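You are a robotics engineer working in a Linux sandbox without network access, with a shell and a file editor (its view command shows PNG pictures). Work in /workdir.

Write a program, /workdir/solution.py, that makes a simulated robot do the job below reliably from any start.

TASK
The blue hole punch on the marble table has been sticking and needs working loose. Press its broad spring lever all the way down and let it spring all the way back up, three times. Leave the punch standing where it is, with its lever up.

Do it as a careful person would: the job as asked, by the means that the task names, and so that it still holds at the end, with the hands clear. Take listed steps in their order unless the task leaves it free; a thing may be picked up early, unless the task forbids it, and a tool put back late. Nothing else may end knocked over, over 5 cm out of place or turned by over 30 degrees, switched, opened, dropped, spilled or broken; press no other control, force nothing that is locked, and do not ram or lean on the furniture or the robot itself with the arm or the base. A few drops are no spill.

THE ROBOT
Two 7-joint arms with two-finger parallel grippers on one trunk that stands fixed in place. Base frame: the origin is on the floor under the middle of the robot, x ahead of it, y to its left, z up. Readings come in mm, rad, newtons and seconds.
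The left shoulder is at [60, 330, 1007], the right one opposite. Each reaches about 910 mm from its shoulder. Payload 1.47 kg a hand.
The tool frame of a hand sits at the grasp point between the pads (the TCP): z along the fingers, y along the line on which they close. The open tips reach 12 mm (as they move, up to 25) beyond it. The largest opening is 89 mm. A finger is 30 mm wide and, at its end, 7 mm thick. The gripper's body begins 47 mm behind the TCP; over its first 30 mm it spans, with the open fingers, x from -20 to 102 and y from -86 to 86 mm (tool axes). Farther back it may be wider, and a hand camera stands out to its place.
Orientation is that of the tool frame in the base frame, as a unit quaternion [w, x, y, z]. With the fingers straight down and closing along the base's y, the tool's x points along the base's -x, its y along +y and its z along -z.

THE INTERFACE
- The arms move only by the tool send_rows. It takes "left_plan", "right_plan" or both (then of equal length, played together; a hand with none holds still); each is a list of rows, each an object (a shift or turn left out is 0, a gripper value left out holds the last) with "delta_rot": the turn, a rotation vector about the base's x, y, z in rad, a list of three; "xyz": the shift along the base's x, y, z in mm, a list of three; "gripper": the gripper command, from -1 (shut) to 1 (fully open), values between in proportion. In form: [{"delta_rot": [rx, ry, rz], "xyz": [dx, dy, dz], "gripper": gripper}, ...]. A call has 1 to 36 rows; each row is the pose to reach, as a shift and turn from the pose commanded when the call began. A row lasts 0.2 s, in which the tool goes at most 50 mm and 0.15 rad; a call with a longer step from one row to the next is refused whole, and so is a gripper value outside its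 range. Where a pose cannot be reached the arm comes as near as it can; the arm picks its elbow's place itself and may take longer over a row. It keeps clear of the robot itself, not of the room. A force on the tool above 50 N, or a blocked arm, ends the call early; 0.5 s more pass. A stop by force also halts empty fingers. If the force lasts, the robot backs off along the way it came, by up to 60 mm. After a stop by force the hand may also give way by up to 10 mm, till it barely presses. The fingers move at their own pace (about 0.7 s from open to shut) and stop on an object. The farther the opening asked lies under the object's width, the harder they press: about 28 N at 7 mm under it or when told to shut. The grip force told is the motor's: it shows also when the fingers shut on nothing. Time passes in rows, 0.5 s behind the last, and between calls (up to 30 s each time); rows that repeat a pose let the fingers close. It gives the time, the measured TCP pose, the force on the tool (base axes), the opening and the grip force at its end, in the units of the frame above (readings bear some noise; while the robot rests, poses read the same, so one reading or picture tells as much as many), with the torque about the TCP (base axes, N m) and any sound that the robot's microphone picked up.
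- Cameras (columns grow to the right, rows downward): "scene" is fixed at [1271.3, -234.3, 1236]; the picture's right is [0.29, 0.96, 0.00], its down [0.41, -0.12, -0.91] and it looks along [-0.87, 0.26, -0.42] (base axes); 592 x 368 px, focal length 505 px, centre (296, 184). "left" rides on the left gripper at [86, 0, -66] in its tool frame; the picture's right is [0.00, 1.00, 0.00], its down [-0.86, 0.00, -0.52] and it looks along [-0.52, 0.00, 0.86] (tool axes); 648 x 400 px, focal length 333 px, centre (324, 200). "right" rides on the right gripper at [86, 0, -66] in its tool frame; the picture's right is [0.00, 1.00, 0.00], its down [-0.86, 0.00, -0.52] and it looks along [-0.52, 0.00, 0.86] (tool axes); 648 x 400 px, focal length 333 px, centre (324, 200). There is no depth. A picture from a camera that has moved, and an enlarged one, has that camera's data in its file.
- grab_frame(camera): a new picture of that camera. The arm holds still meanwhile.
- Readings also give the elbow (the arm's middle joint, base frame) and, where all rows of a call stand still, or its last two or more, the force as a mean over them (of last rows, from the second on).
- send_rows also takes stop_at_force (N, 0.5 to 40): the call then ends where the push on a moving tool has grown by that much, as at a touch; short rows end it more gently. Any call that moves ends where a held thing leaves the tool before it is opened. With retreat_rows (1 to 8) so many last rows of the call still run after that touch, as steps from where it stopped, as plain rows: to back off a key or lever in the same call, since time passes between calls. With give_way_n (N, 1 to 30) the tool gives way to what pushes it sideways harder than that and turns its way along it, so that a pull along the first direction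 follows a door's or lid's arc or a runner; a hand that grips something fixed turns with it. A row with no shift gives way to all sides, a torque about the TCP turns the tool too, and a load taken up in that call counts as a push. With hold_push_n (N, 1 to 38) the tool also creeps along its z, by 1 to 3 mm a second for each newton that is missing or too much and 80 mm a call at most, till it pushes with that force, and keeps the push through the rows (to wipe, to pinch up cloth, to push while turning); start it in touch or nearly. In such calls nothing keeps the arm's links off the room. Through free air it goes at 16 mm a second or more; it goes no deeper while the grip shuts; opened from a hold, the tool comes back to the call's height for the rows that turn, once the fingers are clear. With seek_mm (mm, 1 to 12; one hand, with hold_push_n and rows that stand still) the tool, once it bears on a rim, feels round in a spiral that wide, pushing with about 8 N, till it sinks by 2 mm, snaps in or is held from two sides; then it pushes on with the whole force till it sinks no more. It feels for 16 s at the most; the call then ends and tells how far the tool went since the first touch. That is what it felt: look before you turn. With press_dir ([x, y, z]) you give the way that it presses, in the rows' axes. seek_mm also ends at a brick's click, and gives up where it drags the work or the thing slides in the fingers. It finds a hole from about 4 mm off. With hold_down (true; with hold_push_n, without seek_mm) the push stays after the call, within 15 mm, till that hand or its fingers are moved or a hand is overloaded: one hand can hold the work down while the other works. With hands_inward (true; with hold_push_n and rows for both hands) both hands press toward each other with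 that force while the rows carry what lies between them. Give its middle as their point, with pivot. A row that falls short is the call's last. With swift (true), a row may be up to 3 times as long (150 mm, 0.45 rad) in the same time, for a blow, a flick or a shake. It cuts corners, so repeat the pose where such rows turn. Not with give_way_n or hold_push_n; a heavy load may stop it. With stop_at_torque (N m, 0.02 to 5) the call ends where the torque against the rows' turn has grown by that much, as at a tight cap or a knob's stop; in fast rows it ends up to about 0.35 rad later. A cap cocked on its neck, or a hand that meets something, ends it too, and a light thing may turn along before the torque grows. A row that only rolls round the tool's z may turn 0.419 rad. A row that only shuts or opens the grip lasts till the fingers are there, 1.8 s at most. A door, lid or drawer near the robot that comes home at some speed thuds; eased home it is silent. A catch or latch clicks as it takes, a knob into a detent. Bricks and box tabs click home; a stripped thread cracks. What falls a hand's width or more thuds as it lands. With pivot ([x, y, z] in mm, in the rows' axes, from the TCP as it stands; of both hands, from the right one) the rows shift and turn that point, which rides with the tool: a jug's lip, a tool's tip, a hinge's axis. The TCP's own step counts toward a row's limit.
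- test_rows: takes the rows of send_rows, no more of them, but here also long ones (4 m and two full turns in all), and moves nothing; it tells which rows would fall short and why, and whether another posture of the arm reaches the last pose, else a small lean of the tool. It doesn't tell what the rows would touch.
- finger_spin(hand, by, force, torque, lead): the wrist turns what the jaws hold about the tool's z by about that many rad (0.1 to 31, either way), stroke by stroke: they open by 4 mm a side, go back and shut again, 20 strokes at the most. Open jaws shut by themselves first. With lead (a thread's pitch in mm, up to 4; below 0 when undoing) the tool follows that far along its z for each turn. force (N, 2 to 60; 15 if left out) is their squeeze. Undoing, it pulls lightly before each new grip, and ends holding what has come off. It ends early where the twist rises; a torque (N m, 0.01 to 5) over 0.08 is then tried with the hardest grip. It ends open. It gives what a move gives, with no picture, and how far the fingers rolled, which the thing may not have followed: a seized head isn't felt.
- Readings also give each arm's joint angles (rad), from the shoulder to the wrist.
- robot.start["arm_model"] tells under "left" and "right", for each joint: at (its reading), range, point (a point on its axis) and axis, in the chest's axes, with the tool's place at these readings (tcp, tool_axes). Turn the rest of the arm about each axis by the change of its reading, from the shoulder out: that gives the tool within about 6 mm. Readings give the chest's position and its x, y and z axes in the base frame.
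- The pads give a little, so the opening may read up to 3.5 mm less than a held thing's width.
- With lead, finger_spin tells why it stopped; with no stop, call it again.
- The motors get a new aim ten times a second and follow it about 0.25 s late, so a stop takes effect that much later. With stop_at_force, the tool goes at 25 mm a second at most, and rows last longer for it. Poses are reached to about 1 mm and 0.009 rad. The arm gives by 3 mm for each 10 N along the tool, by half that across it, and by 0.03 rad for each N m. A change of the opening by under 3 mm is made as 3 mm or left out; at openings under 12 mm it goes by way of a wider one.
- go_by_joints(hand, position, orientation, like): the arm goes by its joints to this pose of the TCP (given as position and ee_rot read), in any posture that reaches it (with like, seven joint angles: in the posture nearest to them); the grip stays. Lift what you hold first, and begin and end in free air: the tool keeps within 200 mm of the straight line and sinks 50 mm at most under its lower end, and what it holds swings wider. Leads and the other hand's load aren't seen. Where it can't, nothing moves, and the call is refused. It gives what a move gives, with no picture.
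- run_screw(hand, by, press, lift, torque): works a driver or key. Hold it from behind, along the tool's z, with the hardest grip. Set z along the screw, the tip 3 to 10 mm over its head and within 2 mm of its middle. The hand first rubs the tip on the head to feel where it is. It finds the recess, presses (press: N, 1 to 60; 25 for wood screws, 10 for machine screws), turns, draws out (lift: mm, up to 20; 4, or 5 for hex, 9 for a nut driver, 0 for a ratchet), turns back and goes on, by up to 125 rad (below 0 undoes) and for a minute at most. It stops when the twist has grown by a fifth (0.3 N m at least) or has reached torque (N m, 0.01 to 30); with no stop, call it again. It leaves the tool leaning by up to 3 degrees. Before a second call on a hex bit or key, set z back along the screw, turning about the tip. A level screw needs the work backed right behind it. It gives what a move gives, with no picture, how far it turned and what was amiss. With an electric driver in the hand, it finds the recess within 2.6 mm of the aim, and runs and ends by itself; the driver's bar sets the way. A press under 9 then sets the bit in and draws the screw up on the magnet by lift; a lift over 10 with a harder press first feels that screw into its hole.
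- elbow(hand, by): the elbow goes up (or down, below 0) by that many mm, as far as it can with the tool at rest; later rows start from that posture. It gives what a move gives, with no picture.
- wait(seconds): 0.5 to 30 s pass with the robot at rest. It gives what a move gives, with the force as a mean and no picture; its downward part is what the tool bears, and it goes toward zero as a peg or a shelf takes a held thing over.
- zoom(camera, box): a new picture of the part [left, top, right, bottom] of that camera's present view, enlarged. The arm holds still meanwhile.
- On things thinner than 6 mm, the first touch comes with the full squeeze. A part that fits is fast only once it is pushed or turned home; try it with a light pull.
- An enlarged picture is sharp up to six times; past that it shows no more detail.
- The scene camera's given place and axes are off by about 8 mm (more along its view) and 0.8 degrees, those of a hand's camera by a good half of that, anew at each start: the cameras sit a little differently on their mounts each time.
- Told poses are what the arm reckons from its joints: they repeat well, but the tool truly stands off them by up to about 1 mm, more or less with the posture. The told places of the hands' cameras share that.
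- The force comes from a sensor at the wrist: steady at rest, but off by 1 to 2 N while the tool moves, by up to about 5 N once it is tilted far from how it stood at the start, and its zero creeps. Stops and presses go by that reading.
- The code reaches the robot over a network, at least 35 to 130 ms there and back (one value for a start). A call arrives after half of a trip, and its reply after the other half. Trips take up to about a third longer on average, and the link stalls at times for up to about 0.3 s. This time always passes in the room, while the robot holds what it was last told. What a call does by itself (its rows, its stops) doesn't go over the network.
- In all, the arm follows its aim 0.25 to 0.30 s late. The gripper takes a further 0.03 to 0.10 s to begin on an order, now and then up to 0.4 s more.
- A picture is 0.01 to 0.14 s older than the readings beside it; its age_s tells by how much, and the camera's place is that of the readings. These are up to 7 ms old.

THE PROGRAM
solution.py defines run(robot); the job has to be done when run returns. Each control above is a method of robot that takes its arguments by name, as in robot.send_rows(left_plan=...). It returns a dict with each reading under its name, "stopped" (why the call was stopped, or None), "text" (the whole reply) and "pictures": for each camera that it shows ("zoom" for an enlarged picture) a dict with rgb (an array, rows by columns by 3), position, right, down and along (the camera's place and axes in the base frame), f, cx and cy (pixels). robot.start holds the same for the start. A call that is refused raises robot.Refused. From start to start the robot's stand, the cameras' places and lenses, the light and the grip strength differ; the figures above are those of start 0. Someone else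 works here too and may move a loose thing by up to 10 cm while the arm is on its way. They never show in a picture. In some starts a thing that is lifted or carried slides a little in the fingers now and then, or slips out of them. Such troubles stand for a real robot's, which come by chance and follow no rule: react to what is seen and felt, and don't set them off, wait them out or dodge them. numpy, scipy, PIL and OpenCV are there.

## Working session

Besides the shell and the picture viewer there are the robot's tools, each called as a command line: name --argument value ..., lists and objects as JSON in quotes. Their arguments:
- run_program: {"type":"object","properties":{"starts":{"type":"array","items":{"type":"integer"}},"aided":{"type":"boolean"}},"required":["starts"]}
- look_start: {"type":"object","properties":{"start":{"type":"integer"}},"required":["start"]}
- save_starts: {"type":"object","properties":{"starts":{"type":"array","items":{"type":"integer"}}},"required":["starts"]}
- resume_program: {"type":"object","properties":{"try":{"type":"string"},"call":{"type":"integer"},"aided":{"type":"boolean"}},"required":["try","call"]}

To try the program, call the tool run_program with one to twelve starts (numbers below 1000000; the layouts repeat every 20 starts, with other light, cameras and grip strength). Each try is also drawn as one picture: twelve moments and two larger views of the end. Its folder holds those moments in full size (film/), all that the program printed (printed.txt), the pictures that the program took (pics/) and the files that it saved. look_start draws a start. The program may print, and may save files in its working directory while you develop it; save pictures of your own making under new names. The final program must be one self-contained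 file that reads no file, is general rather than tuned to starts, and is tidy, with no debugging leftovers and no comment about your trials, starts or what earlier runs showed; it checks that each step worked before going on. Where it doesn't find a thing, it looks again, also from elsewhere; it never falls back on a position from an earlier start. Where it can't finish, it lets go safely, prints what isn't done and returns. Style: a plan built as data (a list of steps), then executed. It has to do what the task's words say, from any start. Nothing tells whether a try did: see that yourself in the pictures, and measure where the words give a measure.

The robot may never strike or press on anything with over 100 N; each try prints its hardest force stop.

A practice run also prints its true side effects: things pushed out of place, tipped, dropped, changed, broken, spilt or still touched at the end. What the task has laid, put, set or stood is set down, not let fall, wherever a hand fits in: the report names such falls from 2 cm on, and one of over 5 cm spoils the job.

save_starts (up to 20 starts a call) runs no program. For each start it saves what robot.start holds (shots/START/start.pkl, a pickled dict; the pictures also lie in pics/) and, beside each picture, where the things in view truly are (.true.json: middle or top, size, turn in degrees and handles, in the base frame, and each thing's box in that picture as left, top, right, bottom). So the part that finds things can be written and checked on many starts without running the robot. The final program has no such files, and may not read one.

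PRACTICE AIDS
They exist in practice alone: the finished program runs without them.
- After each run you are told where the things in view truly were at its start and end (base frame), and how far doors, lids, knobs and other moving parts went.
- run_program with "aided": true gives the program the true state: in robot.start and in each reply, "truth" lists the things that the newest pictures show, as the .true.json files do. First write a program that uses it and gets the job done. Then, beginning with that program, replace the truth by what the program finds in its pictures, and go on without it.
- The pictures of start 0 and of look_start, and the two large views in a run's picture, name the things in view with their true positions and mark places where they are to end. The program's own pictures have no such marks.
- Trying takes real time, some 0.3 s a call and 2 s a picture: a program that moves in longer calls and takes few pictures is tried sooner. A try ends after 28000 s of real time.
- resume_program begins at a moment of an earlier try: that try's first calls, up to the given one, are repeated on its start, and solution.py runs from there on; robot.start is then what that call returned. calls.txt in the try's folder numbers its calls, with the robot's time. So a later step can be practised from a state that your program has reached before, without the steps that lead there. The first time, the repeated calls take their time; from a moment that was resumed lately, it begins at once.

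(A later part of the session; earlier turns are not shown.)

View /workdir/crop.png

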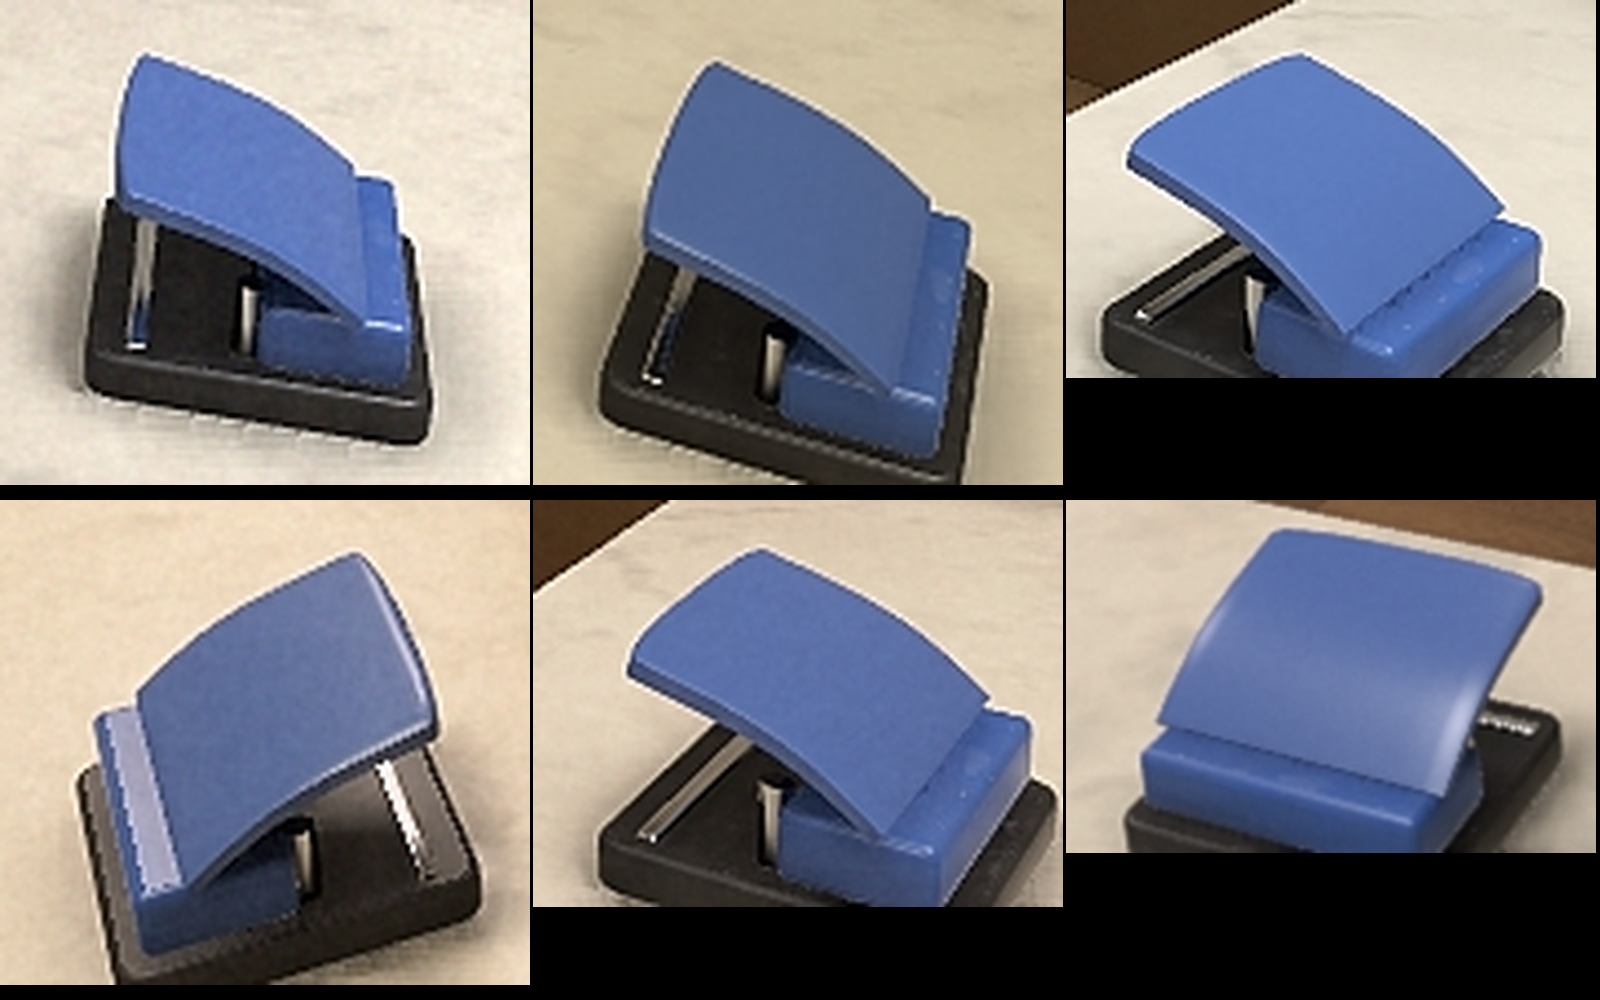

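```bash
cd /workdir; cat > kin.py <<'E'
import pickle, numpy as np
from scipy.spatial.transform import Rotation as Rot
from scipy.optimize import least_squares
d=pickle.load(open('shots/0/start.pkl','rb'))
def fk(m,q):
    R=np.eye(3);t=np.zeros(3)
    for a,p,ax,qq in zip(m['at'],m['point'],m['axis'],q):
        ax=np.array(ax);ax=ax/np.linalg.norm(ax);p=np.array(p)
        r=Rot.from_rotvec(ax*(qq-a)).as_matrix()
        t=t+R@(p-r@p);R=R@r
    return R@np.array(m['tcp'])+t+[0,0,1007], R@np.array(m['tool_axes']).T
def ori(head,tilt,flip):
    R0=np.diag([-1.,1,-1])
    if flip:R0=np.diag([1.,-1,-1])
    return (Rot.from_euler('z',head)*Rot.from_euler('y',-tilt)).as_matrix()@R0
def ik(m,p,R,q0):
    lo,hi=np.array(m['range']).T
    def f(q):
        pp,RR=fk(m,q)
        return np.r_[pp-p,300*Rot.from_matrix(RR@R.T).as_rotvec(),0.3*(q-q0)]
    s=least_squares(f,q0,bounds=(lo,hi))
    return s.x,np.linalg.norm(f(s.x)[:6])
if __name__=='__main__':
    m=d['arm_model']['right']
    for x in (723,823,873,923):
      for head in (0,23):
        out=[]
        for tilt in (0,15,25,35,45,55,65):
            R=ori(np.radians(head),np.radians(tilt),True)
            p=np.array([x,0,825])-R[:,2]*25
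            q0=np.array(m['at']);q0[6]+=np.pi
            q,e=ik(m,p,R,q0)
            out.append(f'{tilt}:{e:4.0f}/q4={q[3]:.2f}')
        print(x,head,'  '.join(out))
E
python3 kin.py
```

```text
723 0 0:  17/q4=0.40  15:   0/q4=1.12  25:   0/q4=1.40  35:   0/q4=1.58  45:   0/q4=1.71  55:   0/q4=1.80  65:   0/q4=1.82
723 23 0:  17/q4=0.40  15:   0/q4=1.18  25:   0/q4=1.47  35:   0/q4=1.67  45:   0/q4=1.79  55:   0/q4=1.86  65:   0/q4=1.87
823 0 0:  86/q4=0.40  15:  38/q4=0.40  25:   7/q4=0.40  35:   0/q4=0.94  45:   0/q4=1.17  55:   0/q4=1.30  65:   0/q4=1.37
823 23 0:  86/q4=0.40  15:  33/q4=0.40  25:   0/q4=0.48  35:   0/q4=1.07  45:   0/q4=1.28  55:   0/q4=1.36  65:   0/q4=1.39
873 0 0: 122/q4=0.40  15:  75/q4=0.40  25:  45/q4=0.40  35:  19/q4=0.40  45:   0/q4=0.62  55:   0/q4=0.90  65:   0/q4=1.01
873 23 0: 122/q4=0.40  15:  71/q4=0.40  25:  38/q4=0.40  35:   9/q4=0.40  45:   0/q4=0.84  55:   0/q4=1.01  65:   0/q4=1.02
923 0 0: 159/q4=0.40  15: 113/q4=0.40  25:  84/q4=0.40  35:  59/q4=0.40  45:  38/q4=0.40  55:  23/q4=0.40  65:  15/q4=0.40
923 23 0: 159/q4=0.40  15: 109/q4=0.40  25:  78/q4=0.40  35:  51/q4=0.40  45:  29/q4=0.40  55:  15/q4=0.40  65:  11/q4=0.40
```

```bash
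cd /workdir; cat > lib.py <<'E'
import numpy as np, pickle
from scipy.spatial.transform import Rotation as Rot

def ori(head,tilt):
    return (Rot.from_euler('z',head)*Rot.from_euler('y',-tilt)).as_matrix()@np.diag([1.,-1,-1])
def pose(r,h):
    w,x,y,z=r[h+'_ee_rot']
    return np.array(r[h+'_position'],float),Rot.from_quat([x,y,z,w]).as_matrix()
class Arm:
    def __init__(s,robot,h):
        s.robot,s.h=robot,h
        s.r=robot.start
        s.p,s.R=pose(s.r,h)
    def send(s,rows,**k):
        s.r=s.robot.send_rows(**{s.h+'_plan':rows},**k)
        return s.r
    def go(s,p,R=None,grip=None,step=45,hold=1,rv=None,**k):
        R=s.R if R is None else R
        d=np.array(p)-s.p
        if rv is None: rv=Rot.from_matrix(R@s.R.T).as_rotvec()
        n=int(max(1,np.ceil(np.linalg.norm(d)/step),np.ceil(np.linalg.norm(rv)/.14)))
        rows=[dict(xyz=(d*min(i,n)/n).tolist(),delta_rot=(rv*min(i,n)/n).tolist()) for i in range(1,n+1+hold)]
        if grip is not None:
            for r in rows:r['gripper']=grip
        r=s.send(rows,**k)
        s.p,s.R=np.array(p,float),R
        if r['stopped']: print('STOP',r['stopped']); s.p,s.R=pose(r,s.h)
        return r
E
cat lib.py > solution.py; cat >> solution.py <<'E'
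def run(robot):
    print(robot.start['truth'])
    T=robot.start['truth']
    things=T['things'] if isinstance(T,dict) else T
    c=np.array([t for t in things if 'lever' in t['name']][0]['centre'])
    a=Arm(robot,'right')
    r=a.go(a.p+[30,-60,0],Rot.from_euler('z',-1.5).as_matrix()@a.R,grip=-1)
    print(r['text'])
    views=[]
    for off,head,tilt in [([-100,-40,150],20,40),([-60,0,80],0,40),([-60,0,80],20,40),([-20,0,130],0,30),([-120,0,80],0,65),([-50,-110,60],60,60),([-20,-130,40],90,75),([-100,0,150],0,40)]:
        r=a.go(c+off,ori(np.radians(head),np.radians(tilt)))
        print(r['text']); print(list(r['pictures']), r['truth'])
        views.append(r)
        views.append(robot.zoom(camera='right',box=[162,100,486,300]))
        print(views[-1]['text'],{k:(v['rgb'].shape,v['f'],v['cx'],v['cy']) for k,v in views[-1]['pictures'].items()})
    pickle.dump(views,open('views.pkl','wb'))
E
```

```text
(no output)
```

run_program --starts '[1]' --aided true

```text
start 1: the program ran to its end; ended at 20 s after 17 calls; force stops 0; side effects: none; picture: runs/003_start1/film.png
truly, at the start (base frame, mm): hole punch lever middle [750.0, 0.0, 818.0], turned to -0.0 degrees (shut 0.0, open 16.0)
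truly, at the end (base frame, mm): hole punch lever middle [750.0, 0.0, 818.0], turned to -0.0 degrees (shut 0.0, open 16.0); hole punch middle [760.0, 0.0, 779.0], turned -90.0 degrees; spare paper stack middle [1030.0, 10.0, 766.0], turned -86.0 degrees
truly, parts that move: hole punch lever turns from 0 (shut) to 16 (open) degrees: -0 at the start, -0 to -0 on the way, -0 at the end
: [0.024, 1.459, -0.365, 0.433, -1.567, -1.278, 1.396]
right_elbow: [357.0, -342.0, 991.1]
right hand out of reach, approached as far as the arm can: row 3 (row 3: the arm is stretched; short by 11.0 mm and 0.14 rad)
right joints allow a turn about the tool's z of: [1.745, -4.363]
chest position: [-0.1, -0.1, 1007.2]
chest axes: [[1.0, -0.0001, 0.0], [0.0001, 1.0, 0.0], [0.0, 0.0, 1.0]]
[] [{'name': 'hole punch lever', 'centre': [750.0, 0.0, 818.0], 'handles': [[723.0, 0.0, 832.0]], 'moves': 'turns', 'axis': [0.0, -1.0, 0.0], 'pivot': [789.0, 0.0, 794.0], 'now': -0.0, 'shut_open': [0.0, 16.0]}, {'name': 'hole punch', 'centre': [760.0, 0.0, 779.0], 'size': [115.0, 105.0, 38.0], 'yaw': -90.0, 'tilt': 0, 'foot_top_z': [760.0, 798.0]}, {'name': 'spare paper stack', 'centre': [1030.0, 10.0, 766.0], 'size': [217.0, 280.0, 12.0], 'yaw': -86.0, 'tilt': 0, 'foot_top_z': [760.0, 772.0]}]
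2.00 times; it has an f, cx and cy of its own {'zoom': ((400, 648, 3), 665.4, 324.0, 200.0)}
time_s: 20.1
left_position: [373.0, 119.8, 1121.9]
left_ee_rot: [0.0, 0.0, 1.0, 0.0]
left_force: [0.1, 0.0, 0.0]
left_ft_torque: [0.0, 0.02, 0.0]
left_finger_gap: 88.8
left_finger_force: 0.1
left_joint angles: [0.911, -0.337, -0.253, 1.923, -0.084, 1.546, -2.468]
left_elbow: [40.0, 377.1, 1300.1]
right_position: [649.2, -18.8, 954.6]
right_ee_rot: [0.009, 0.944, 0.043, 0.326]
right_force: [-0.2, -0.1, 0.0]
right_ft_torque: [0.01, -0.03, 0.01]
right_finger_gap: 0.0
right_finger_force: 22.6
right_joint angles: [1.105, 1.34, -1.796, 1.056, -1.66, -1.211, 3.058]
right_elbow: [233.1, -101.0, 1085.0]
right hand out of reach, approached as far as the arm can: row 10 (row 10: joint 7 at its end (1 is at the shoulder); short by 14.0 mm and 0.14 rad)
right joints allow a turn about the tool's z of: [0.0, -6.283]
chest position: [-0.1, -0.1, 1007.2]
chest axes: [[1.0, 0.0002, 0.0], [-0.0002, 1.0, 0.0], [0.0, 0.0, 1.0]]
[] [{'name': 'hole punch lever', 'centre': [750.0, 0.0, 818.0], 'handles': [[723.0, 0.0, 832.0]], 'moves': 'turns', 'axis': [0.0, -1.0, 0.0], 'pivot': [789.0, 0.0, 794.0], 'now': -0.0, 'shut_open': [0.0, 16.0]}, {'name': 'hole punch', 'centre': [760.0, 0.0, 779.0], 'size': [115.0, 105.0, 38.0], 'yaw': -90.0, 'tilt': 0, 'foot_top_z': [760.0, 798.0]}, {'name': 'spare paper stack', 'centre': [1030.0, 10.0, 766.0], 'size': [217.0, 280.0, 12.0], 'yaw': -86.0, 'tilt': 0, 'foot_top_z': [760.0, 772.0]}]
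2.00 times; it has an f, cx and cy of its own {'zoom': ((400, 648, 3), 665.4, 324.0, 200.0)}
```

```bash
cd /workdir; ls runs/003_start1 runs/003_start1/pics; cat runs/003_start1/calls.txt | cut -c1-200; grep -E "^right_(position|ee_rot|joint|elbow)|^right (hand|joints)|STOP" runs/003_start1/printed.txt
```

```text
runs/003_start1:
calls.txt
film
film.png
pics
printed.txt
solution.py
views.pkl

runs/003_start1/pics:
000_left.json
000_left.png
000_right.json
000_right.png
000_scene.json
000_scene.png
004_zoom.json
004_zoom.png
006_zoom.json
006_zoom.png
008_zoom.json
008_zoom.png
010_zoom.json
010_zoom.png
013_zoom.json
013_zoom.png
015_zoom.json
015_zoom.png
017_zoom.json
017_zoom.png
020_zoom.json
020_zoom.png
1 3.0 s send_rows
2 6.1 s send_rows
3 6.2 s zoom
4 7.7 s send_rows
5 7.8 s zoom
6 9.3 s send_rows
7 9.3 s zoom
8 10.9 s send_rows
9 11.1 s zoom
10 13.0 s send_rows
11 13.2 s zoom
12 15.8 s send_rows
13 15.8 s zoom
14 17.0 s send_rows
15 17.1 s zoom
16 20.1 s send_rows
17 20.1 s zoom
right_position: [463.7, -223.8, 1041.0]
right_ee_rot: [-0.001, 0.682, 0.731, 0.0]
right_joint angles: [1.11, -0.297, -0.749, 2.044, -0.206, 1.321, -1.206]
right_elbow: [69.9, -388.9, 1298.0]
right joints allow a turn about the tool's z of: [4.363, -2.618]
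right_position: [649.5, -40.1, 967.9]
right_ee_rot: [-0.059, 0.925, 0.164, 0.338]
right_joint angles: [1.182, 0.377, -0.726, 1.981, 0.513, 0.204, -0.241]
right_elbow: [147.0, -210.1, 1265.0]
right joints allow a turn about the tool's z of: [3.665, -4.014]
right_position: [690.0, 0.3, 898.4]
right_ee_rot: [-0.003, 0.939, 0.002, 0.343]
right_joint angles: [1.292, 0.834, -0.899, 1.702, 0.543, 0.304, 0.293]
right_elbow: [165.0, -112.0, 1179.9]
right joints allow a turn about the tool's z of: [3.142, -4.363]
right_position: [689.7, -0.1, 897.7]
right_ee_rot: [-0.061, 0.925, 0.162, 0.337]
right_joint angles: [0.939, 0.623, -0.457, 1.775, 0.574, 0.131, -0.243]
right_elbow: [202.0, -175.0, 1217.2]
right joints allow a turn about the tool's z of: [3.665, -4.014]
right_position: [730.3, 0.5, 948.2]
right_ee_rot: [-0.002, 0.966, 0.0, 0.258]
right_joint angles: [1.045, 0.853, -0.824, 1.292, 0.473, 0.747, 0.291]
right_elbow: [216.0, -138.1, 1173.0]
right joints allow a turn about the tool's z of: [2.967, -3.84]
right_position: [630.1, -0.3, 898.0]
right_ee_rot: [0.0, 0.843, -0.001, 0.538]
right_joint angles: [1.648, 1.037, -1.063, 2.077, 0.613, -0.271, 0.553]
right_elbow: [85.1, -62.1, 1134.1]
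right joints allow a turn about the tool's z of: [3.665, -6.109]
right_position: [700.0, -110.3, 877.8]
right_ee_rot: [-0.251, 0.749, 0.435, 0.433]
right_joint angles: [0.223, 1.007, -0.407, 1.309, -1.445, -1.082, 1.054]
right_elbow: [330.9, -290.0, 1123.0]
right joints allow a turn about the tool's z of: [1.92, -4.189]
right_position: [709.6, -117.5, 870.5]
right_ee_rot: [-0.318, 0.689, 0.484, 0.435]
right_joint angles: [0.024, 1.459, -0.365, 0.433, -1.567, -1.278, 1.396]
right_elbow: [357.0, -342.0, 991.1]
right hand out of reach, approached as far as the arm can: row 3 (row 3: the arm is stretched; short by 11.0 mm and 0.14 rad)
right joints allow a turn about the tool's z of: [1.745, -4.363]
right_position: [649.2, -18.8, 954.6]
right_ee_rot: [0.009, 0.944, 0.043, 0.326]
right_joint angles: [1.105, 1.34, -1.796, 1.056, -1.66, -1.211, 3.058]
right_elbow: [233.1, -101.0, 1085.0]
right hand out of reach, approached as far as the arm can: row 10 (row 10: joint 7 at its end (1 is at the shoulder); short by 14.0 mm and 0.14 rad)
right joints allow a turn about the tool's z of: [0.0, -6.283]
```

View /workdir/runs/003_start1/film.png

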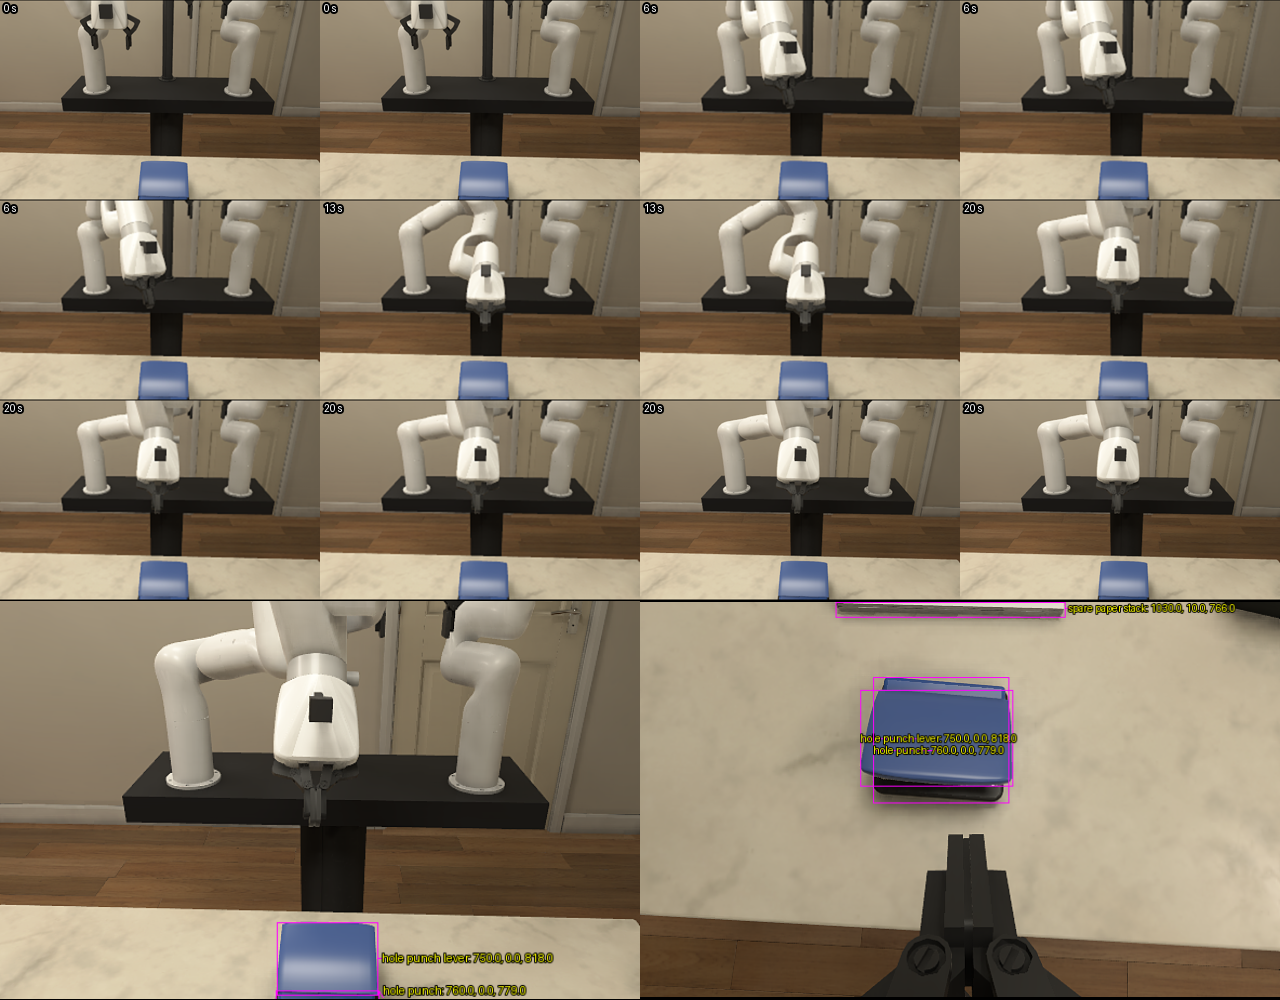

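```bash
cd /workdir; python3 -c "
from PIL import Image
import glob
fs=sorted(glob.glob('runs/003_start1/pics/*zoom.png'))
M=Image.new('RGB',(648*3,400*3))
for i,f in enumerate(fs): M.paste(Image.open(f),((i%3)*648,(i//3)*400))
M.save('crop.png')
"
```

```text
(no output)
```

View /workdir/crop.png

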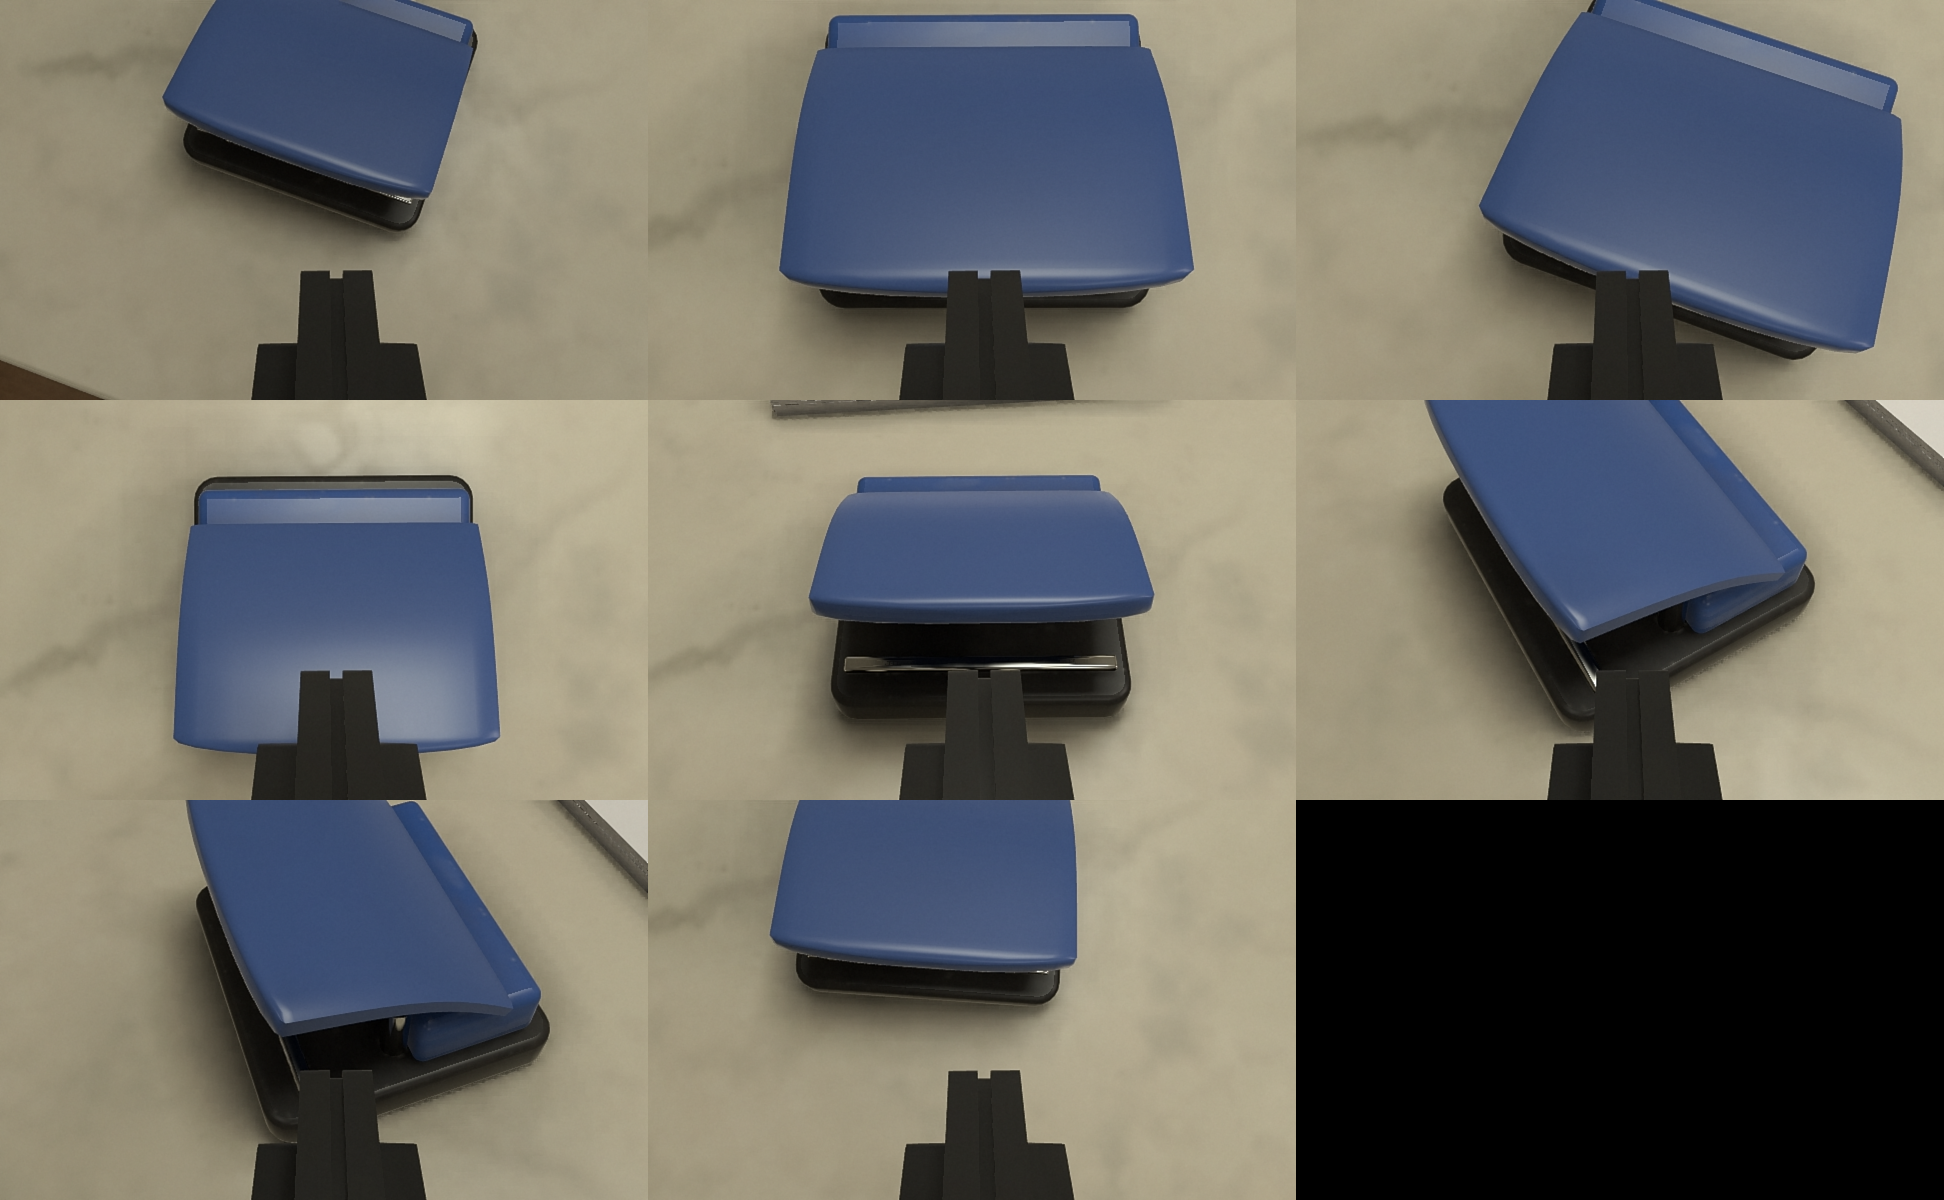

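```bash
cd /workdir; cat lib.py > solution.py; cat >> solution.py <<'E'
def lever(r):
    return [t for t in r['truth'] if 'lever' in t['name']][0]
def run(robot):
    L=lever(robot.start)
    H=np.array(L['handles'][0]);P=np.array(L['pivot'])
    a=Arm(robot,'right')
    r=a.go(a.p+[30,-60,0],Rot.from_euler('z',-1.5).as_matrix()@a.R,grip=-1)
    tip=np.array([-15,0,25.])
    for tilt in (2,15,30,45):
        R=ori(np.radians(20),np.radians(tilt))
        a.go(np.array([660,-160,800])-R@tip,R)
        a.go(np.array([660,-160,772])-R@tip,R,hold=3)
        f0=np.array(a.r['right_force'])
        r=a.go(np.array([660,-160,745])-R@tip,R,step=1.5,stop_at_force=3)
        r=robot.wait(seconds=0.5)
        print('tilt',tilt,r['right_position'],r['right_ee_rot'],np.array(r['right_force'])-f0,r['right_ft_torque'],r['right_joint angles'])
        a.go(a.p+[0,0,40],R)
    R=ori(np.radians(20),np.radians(35))
    a.go(H+[-60,-160,60]-R@tip,R)
    a.go(H+[0,0,40]-R@tip,R)
    a.go(H+[0,0,12]-R@tip,R,hold=3)
    robot.grab_frame(camera='right')
    f0=np.array(a.r['right_force'])
    r=a.go(H+[0,0,-15]-R@tip,R,step=1.5,stop_at_force=2)
    print(r['text'])
    c=a.p+R@tip
    print('contact',c,lever(r))
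    for ang in list(np.arange(1,30,1.5)):
        if ang<=16: q=P+Rot.from_rotvec(np.array(L['axis'])*np.radians(ang)).apply(c-P)
        else: q=P+Rot.from_rotvec(np.array(L['axis'])*np.radians(16)).apply(c-P)-[0,0,(ang-16)*1.3]
        r=a.go(q-R@tip,R,hold=2)
        f=np.array(r['right_force'])-f0
        print(ang,(q).round(1),(np.array(r['right_position'])+R@tip).round(1),f.round(1),r['right_ft_torque'],lever(r)['now'],lever(r)['pivot'],[l for l in r['text'].split('\n') if 'sound' in l or 'hear' in l])
        if np.linalg.norm(f)>36: break
    robot.grab_frame(camera='right');robot.grab_frame(camera='scene')
    r=a.go(c+[0,0,25]-R@tip,R,step=8,hold=2)
    print(r['text'],lever(r))
E
```

```text
(no output)
```

run_program --starts '[1]' --aided true

```text
start 1: the program ran to its end; ended at 67 s after 49 calls; force stops 0; side effects: none; picture: runs/004_start1/film.png
truly, at the start (base frame, mm): hole punch lever middle [750.0, 0.0, 818.0], turned to -0.0 degrees (shut 0.0, open 16.0)
truly, at the end (base frame, mm): hole punch lever middle [750.0, 0.0, 818.0], turned to -0.0 degrees (shut 0.0, open 16.0); hole punch middle [760.0, 0.0, 779.0], turned -90.0 degrees; spare paper stack middle [1030.0, 10.0, 766.0], turned -86.0 degrees; invoice middle [1030.0, 285.0, 760.0], its own corners [[894.0, 398.0, 760.0], [887.0, 182.0, 760.0], [1166.0, 172.0, 760.0], [1173.0, 388.0, 760.0]], 100% lying open
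truly, parts that move: hole punch lever turns from 0 (shut) to 16 (open) degrees: -0 at the start, -0 to 16 on the way, -0 at the end
 8.158e+02] [7.165e+02 1.000e-01 8.216e+02] [ 1.3 -0.2  7.5] [-0.03, -0.04, -0.03] 9.4 [789.0, 0.0, 794.0] []
16.0 [7.152e+02 3.000e-01 8.138e+02] [7.156e+02 1.000e-01 8.201e+02] [ 0.9 -0.7  8.4] [-0.01, 0.03, 0.0] 10.5 [789.0, 0.0, 794.0] []
17.5 [7.152e+02 3.000e-01 8.119e+02] [7.155e+02 1.000e-01 8.193e+02] [-0.7 -1.4  9.3] [-0.02, 0.06, 0.01] 11.3 [789.0, 0.0, 794.0] []
19.0 [7.152e+02 3.000e-01 8.099e+02] [7.153e+02 2.000e-01 8.177e+02] [-2.2 -1.9 10.2] [-0.01, 0.06, 0.01] 12.3 [789.0, 0.0, 794.0] []
20.5 [7.152e+02 3.000e-01 8.080e+02] [714.7   0.  816.1] [-2.7 -2.1 11.1] [-0.06, 0.08, -0.01] 13.6 [789.0, 0.0, 794.0] []
22.0 [7.152e+02 3.000e-01 8.060e+02] [7.145e+02 2.000e-01 8.146e+02] [-4.1 -2.7 12.1] [-0.07, 0.16, 0.0] 14.7 [789.0, 0.0, 794.0] []
23.5 [7.152e+02 3.000e-01 8.041e+02] [7.142e+02 3.000e-01 8.129e+02] [-5.3 -3.5 12.8] [-0.03, 0.13, 0.02] 16.0 [789.0, 0.0, 794.0] ['heard: thud']
25.0 [7.152e+02 3.000e-01 8.021e+02] [7.143e+02 3.000e-01 8.128e+02] [-5.6 -3.5 14.5] [-0.07, 0.14, -0.01] 16.0 [789.0, 0.0, 794.0] []
26.5 [7.152e+02 3.000e-01 8.002e+02] [7.143e+02 4.000e-01 8.128e+02] [-6.8 -4.4 17. ] [-0.05, 0.19, 0.02] 16.0 [789.0, 0.0, 794.0] []
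28.0 [7.152e+02 3.000e-01 7.982e+02] [7.144e+02 5.000e-01 8.128e+02] [-8.  -4.7 19.3] [-0.09, 0.24, 0.01] 16.0 [789.0, 0.0, 794.0] []
29.5 [7.152e+02 3.000e-01 7.963e+02] [7.146e+02 6.000e-01 8.127e+02] [-9.3 -5.  21.7] [-0.13, 0.29, -0.01] 16.0 [789.0, 0.0, 794.0] []
time_s: 67.3
left_position: [373.1, 119.7, 1122.1]
left_ee_rot: [0.0, 0.0, 1.0, 0.0]
left_force: [0.2, 0.0, -0.1]
left_mean force: [0.16, 0.07, 0.05]
left_ft_torque: [0.0, 0.02, 0.01]
left_finger_gap: 88.8
left_finger_force: 0.0
left_joint angles: [0.911, -0.337, -0.253, 1.923, -0.084, 1.546, -2.468]
left_elbow: [40.1, 376.9, 1300.0]
right_position: [721.2, -0.2, 887.4]
right_ee_rot: [-0.052, 0.939, 0.169, 0.295]
right_force: [0.0, 0.1, -0.3]
right_mean force: [0.17, -0.02, -0.06]
right_ft_torque: [0.0, -0.02, -0.01]
right_finger_gap: 0.0
right_finger_force: 22.7
right_joint angles: [0.906, 0.749, -0.518, 1.56, 0.602, 0.344, -0.25]
right_elbow: [224.1, -163.0, 1189.9]
right joints allow a turn about the tool's z of: [3.491, -3.84]
chest position: [0.1, -0.0, 1007.0]
chest axes: [[1.0, 0.0, 0.0], [0.0, 1.0, 0.0], [0.0, 0.0, 1.0]] {'name': 'hole punch lever', 'centre': [750.0, 0.0, 818.0], 'handles': [[724.0, 0.0, 832.0]], 'moves': 'turns', 'axis': [0.0, -1.0, 0.0], 'pivot': [789.0, 0.0, 794.0], 'now': -0.0, 'shut_open': [0.0, 16.0]}
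```

```bash
cd /workdir; grep -vE "^(left|chest)" runs/004_start1/printed.txt | head -50 | cut -c1-260; python3 -c "
from PIL import Image
import glob
fs=sorted(glob.glob('runs/004_start1/pics/*.png'))[3:]
print(fs)
M=Image.new('RGB',(648*3,400))
for i,f in enumerate(fs): M.paste(Image.open(f),((i%3)*648,(i//3)*400))
M.save('crop.png')
"
```

```text
STOP stopped in row 10 (right hand): the force on the tool changed by as much as was asked; the commanded pose now lies on the row's line, as far along as the tool got
tilt 2 [673.2, -154.9, 785.8] [-0.006, 0.984, 0.176, 0.017] [-0.4 -0.1  0.2] [0.0, 0.0, 0.01] [0.787, 0.899, -0.707, 1.466, 0.665, 0.986, -0.443]
STOP stopped in row 10 (right hand): the force on the tool changed by as much as was asked; the commanded pose now lies on the row's line, as far along as the tool got
tilt 15 [668.3, -157.9, 788.8] [-0.019, 0.977, 0.171, 0.127] [0.1 0.2 0.4] [0.01, 0.03, 0.01] [0.864, 0.761, -0.674, 1.758, 0.792, 0.614, -0.578]
STOP stopped in row 10 (right hand): the force on the tool changed by as much as was asked; the commanded pose now lies on the row's line, as far along as the tool got
tilt 30 [660.3, -159.8, 789.8] [-0.047, 0.95, 0.168, 0.258] [-0.4  0.   0.4] [0.01, -0.04, -0.01] [0.731, 0.63, -0.398, 1.946, 1.22, 0.185, -1.049]
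STOP stopped in row 11 (right hand): the force on the tool changed by as much as was asked; the commanded pose now lies on the row's line, as far along as the tool got
tilt 45 [653.6, -162.4, 788.9] [-0.065, 0.911, 0.159, 0.375] [-0.3  0.   0. ] [0.01, 0.0, 0.0] [0.738, 0.628, -0.419, 1.913, 2.384, 0.199, -2.19]
STOP stopped in row 10 (right hand): the force on the tool changed by as much as was asked; the commanded pose now lies on the row's line, as far along as the tool got
time_s: 41.1
right_position: [721.6, -0.4, 862.5]
right_ee_rot: [-0.054, 0.939, 0.164, 0.298]
right_force: [0.5, 0.0, 0.5]
right_ft_torque: [0.02, -0.01, 0.0]
right_finger_gap: 0.0
right_finger_force: 23.1
right_joint angles: [0.894, 0.792, -0.494, 1.562, 0.654, 0.297, -0.283]
right_elbow: [230.1, -158.0, 1180.0]
right joints allow a turn about the tool's z of: [3.665, -3.84]
stopped in row 10 (right hand): the force on the tool changed by as much as was asked; the commanded pose now lies on the row's line, as far along as the tool got
contact [7.23528372e+02 3.01869880e-01 8.33417552e+02] {'name': 'hole punch lever', 'centre': [750.0, 0.0, 818.0], 'handles': [[723.0, 0.0, 832.0]], 'moves': 'turns', 'axis': [0.0, -1.0, 0.0], 'pivot': [789.0, 0.0, 794.0], 'now': -0.0, 'shut_open': [0.0, 16.0]
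1.0 [7.229e+02 3.000e-01 8.323e+02] [7.223e+02 3.000e-01 8.331e+02] [1.8 0.2 1.8] [0.04, -0.03, -0.01] 0.3 [789.0, 0.0, 794.0] []
2.5 [7.219e+02 3.000e-01 8.305e+02] [7.216e+02 4.000e-01 8.315e+02] [1.9 0.2 2.5] [0.02, -0.05, 0.0] 1.5 [789.0, 0.0, 794.0] []
4.0 [7.209e+02 3.000e-01 8.288e+02] [7.208e+02 1.000e-01 8.301e+02] [2.1 0.2 3.2] [0.01, -0.05, -0.01] 2.7 [789.0, 0.0, 794.0] []
5.5 [7.201e+02 3.000e-01 8.270e+02] [7.199e+02 3.000e-01 8.289e+02] [ 1.6 -0.3  4. ] [0.03, -0.03, 0.01] 3.6 [789.0, 0.0, 794.0] []
7.0 [7.192e+02 3.000e-01 8.251e+02] [7.191e+02 4.000e-01 8.273e+02] [3.1 0.2 4.3] [0.02, -0.03, 0.0] 4.8 [789.0, 0.0, 794.0] []
8.5 [7.184e+02 3.000e-01 8.233e+02] [7.185e+02 2.000e-01 8.263e+02] [ 2.7 -0.4  4.7] [0.07, -0.03, 0.03] 5.8 [789.0, 0.0, 794.0] []
10.0 [7.177e+02 3.000e-01 8.214e+02] [7.178e+02 2.000e-01 8.248e+02] [3.3 0.  5.3] [0.04, -0.02, 0.02] 6.9 [789.0, 0.0, 794.0] []
11.5 [7.170e+02 3.000e-01 8.196e+02] [7.173e+02 1.000e-01 8.238e+02] [ 2.1 -0.3  6.2] [0.02, 0.0, 0.01] 7.8 [789.0, 0.0, 794.0] []
13.0 [7.163e+02 3.000e-01 8.177e+02] [7.169e+02 4.000e-01 8.229e+02] [ 2.3 -0.1  6.7] [0.0, -0.02, -0.02] 8.5 [789.0, 0.0, 794.0] []
14.5 [7.157e+02 3.000e-01 8.158e+02] [7.165e+02 1.000e-01 8.216e+02] [ 1.3 -0.2  7.5] [-0.03, -0.04, -0.03] 9.4 [789.0, 0.0, 794.0] []
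16.0 [7.152e+02 3.000e-01 8.138e+02] [7.156e+02 1.000e-01 8.201e+02] [ 0.9 -0.7  8.4] [-0.01, 0.03, 0.0] 10.5 [789.0, 0.0, 794.0] []
17.5 [7.152e+02 3.000e-01 8.119e+02] [7.155e+02 1.000e-01 8.193e+02] [-0.7 -1.4  9.3] [-0.02, 0.06, 0.01] 11.3 [789.0, 0.0, 794.0] []
19.0 [7.152e+02 3.000e-01 8.099e+02] [7.153e+02 2.000e-01 8.177e+02] [-2.2 -1.9 10.2] [-0.01, 0.06, 0.01] 12.3 [789.0, 0.0, 794.0] []
20.5 [7.152e+02 3.000e-01 8.080e+02] [714.7   0.  816.1] [-2.7 -2.1 11.1] [-0.06, 0.08, -0.01] 13.6 [789.0, 0.0, 794.0] []
22.0 [7.152e+02 3.000e-01 8.060e+02] [7.145e+02 2.000e-01 8.146e+02] [-4.1 -2.7 12.1] [-0.07, 0.16, 0.0] 14.7 [789.0, 0.0, 794.0] []
23.5 [7.152e+02 3.000e-01 8.041e+02] [7.142e+02 3.000e-01 8.129e+02] [-5.3 -3.5 12.8] [-0.03, 0.13, 0.02] 16.0 [789.0, 0.0, 794.0] ['heard: thud']
25.0 [7.152e+02 3.000e-01 8.021e+02] [7.143e+02 3.000e-01 8.128e+02] [-5.6 -3.5 14.5] [-0.07, 0.14, -0.01] 16.0 [789.0, 0.0, 794.0] []
26.5 [7.152e+02 3.000e-01 8.002e+02] [7.143e+02 4.000e-01 8.128e+02] [-6.8 -4.4 17. ] [-0.05, 0.19, 0.02] 16.0 [789.0, 0.0, 794.0] []
28.0 [7.152e+02 3.000e-01 7.982e+02] [7.144e+02 5.000e-01 8.128e+02] [-8.  -4.7 19.3] [-0.09, 0.24, 0.01] 16.0 [789.0, 0.0, 794.0] []
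29.5 [7.152e+02 3.000e-01 7.963e+02] [7.146e+02 6.000e-01 8.127e+02] [-9.3 -5.  21.7] [-0.13, 0.29, -0.01] 16.0 [789.0, 0.0, 794.0] []
time_s: 67.3
right_position: [721.2, -0.2, 887.4]
right_ee_rot: [-0.052, 0.939, 0.169, 0.295]
right_force: [0.0, 0.1, -0.3]
right_mean force: [0.17, -0.02, -0.06]
right_ft_torque: [0.0, -0.02, -0.01]
right_finger_gap: 0.0
right_finger_force: 22.7
right_joint angles: [0.906, 0.749, -0.518, 1.56, 0.602, 0.344, -0.25]
['runs/004_start1/pics/031_right.png', 'runs/004_start1/pics/057_right.png', 'runs/004_start1/pics/058_scene.png']
```

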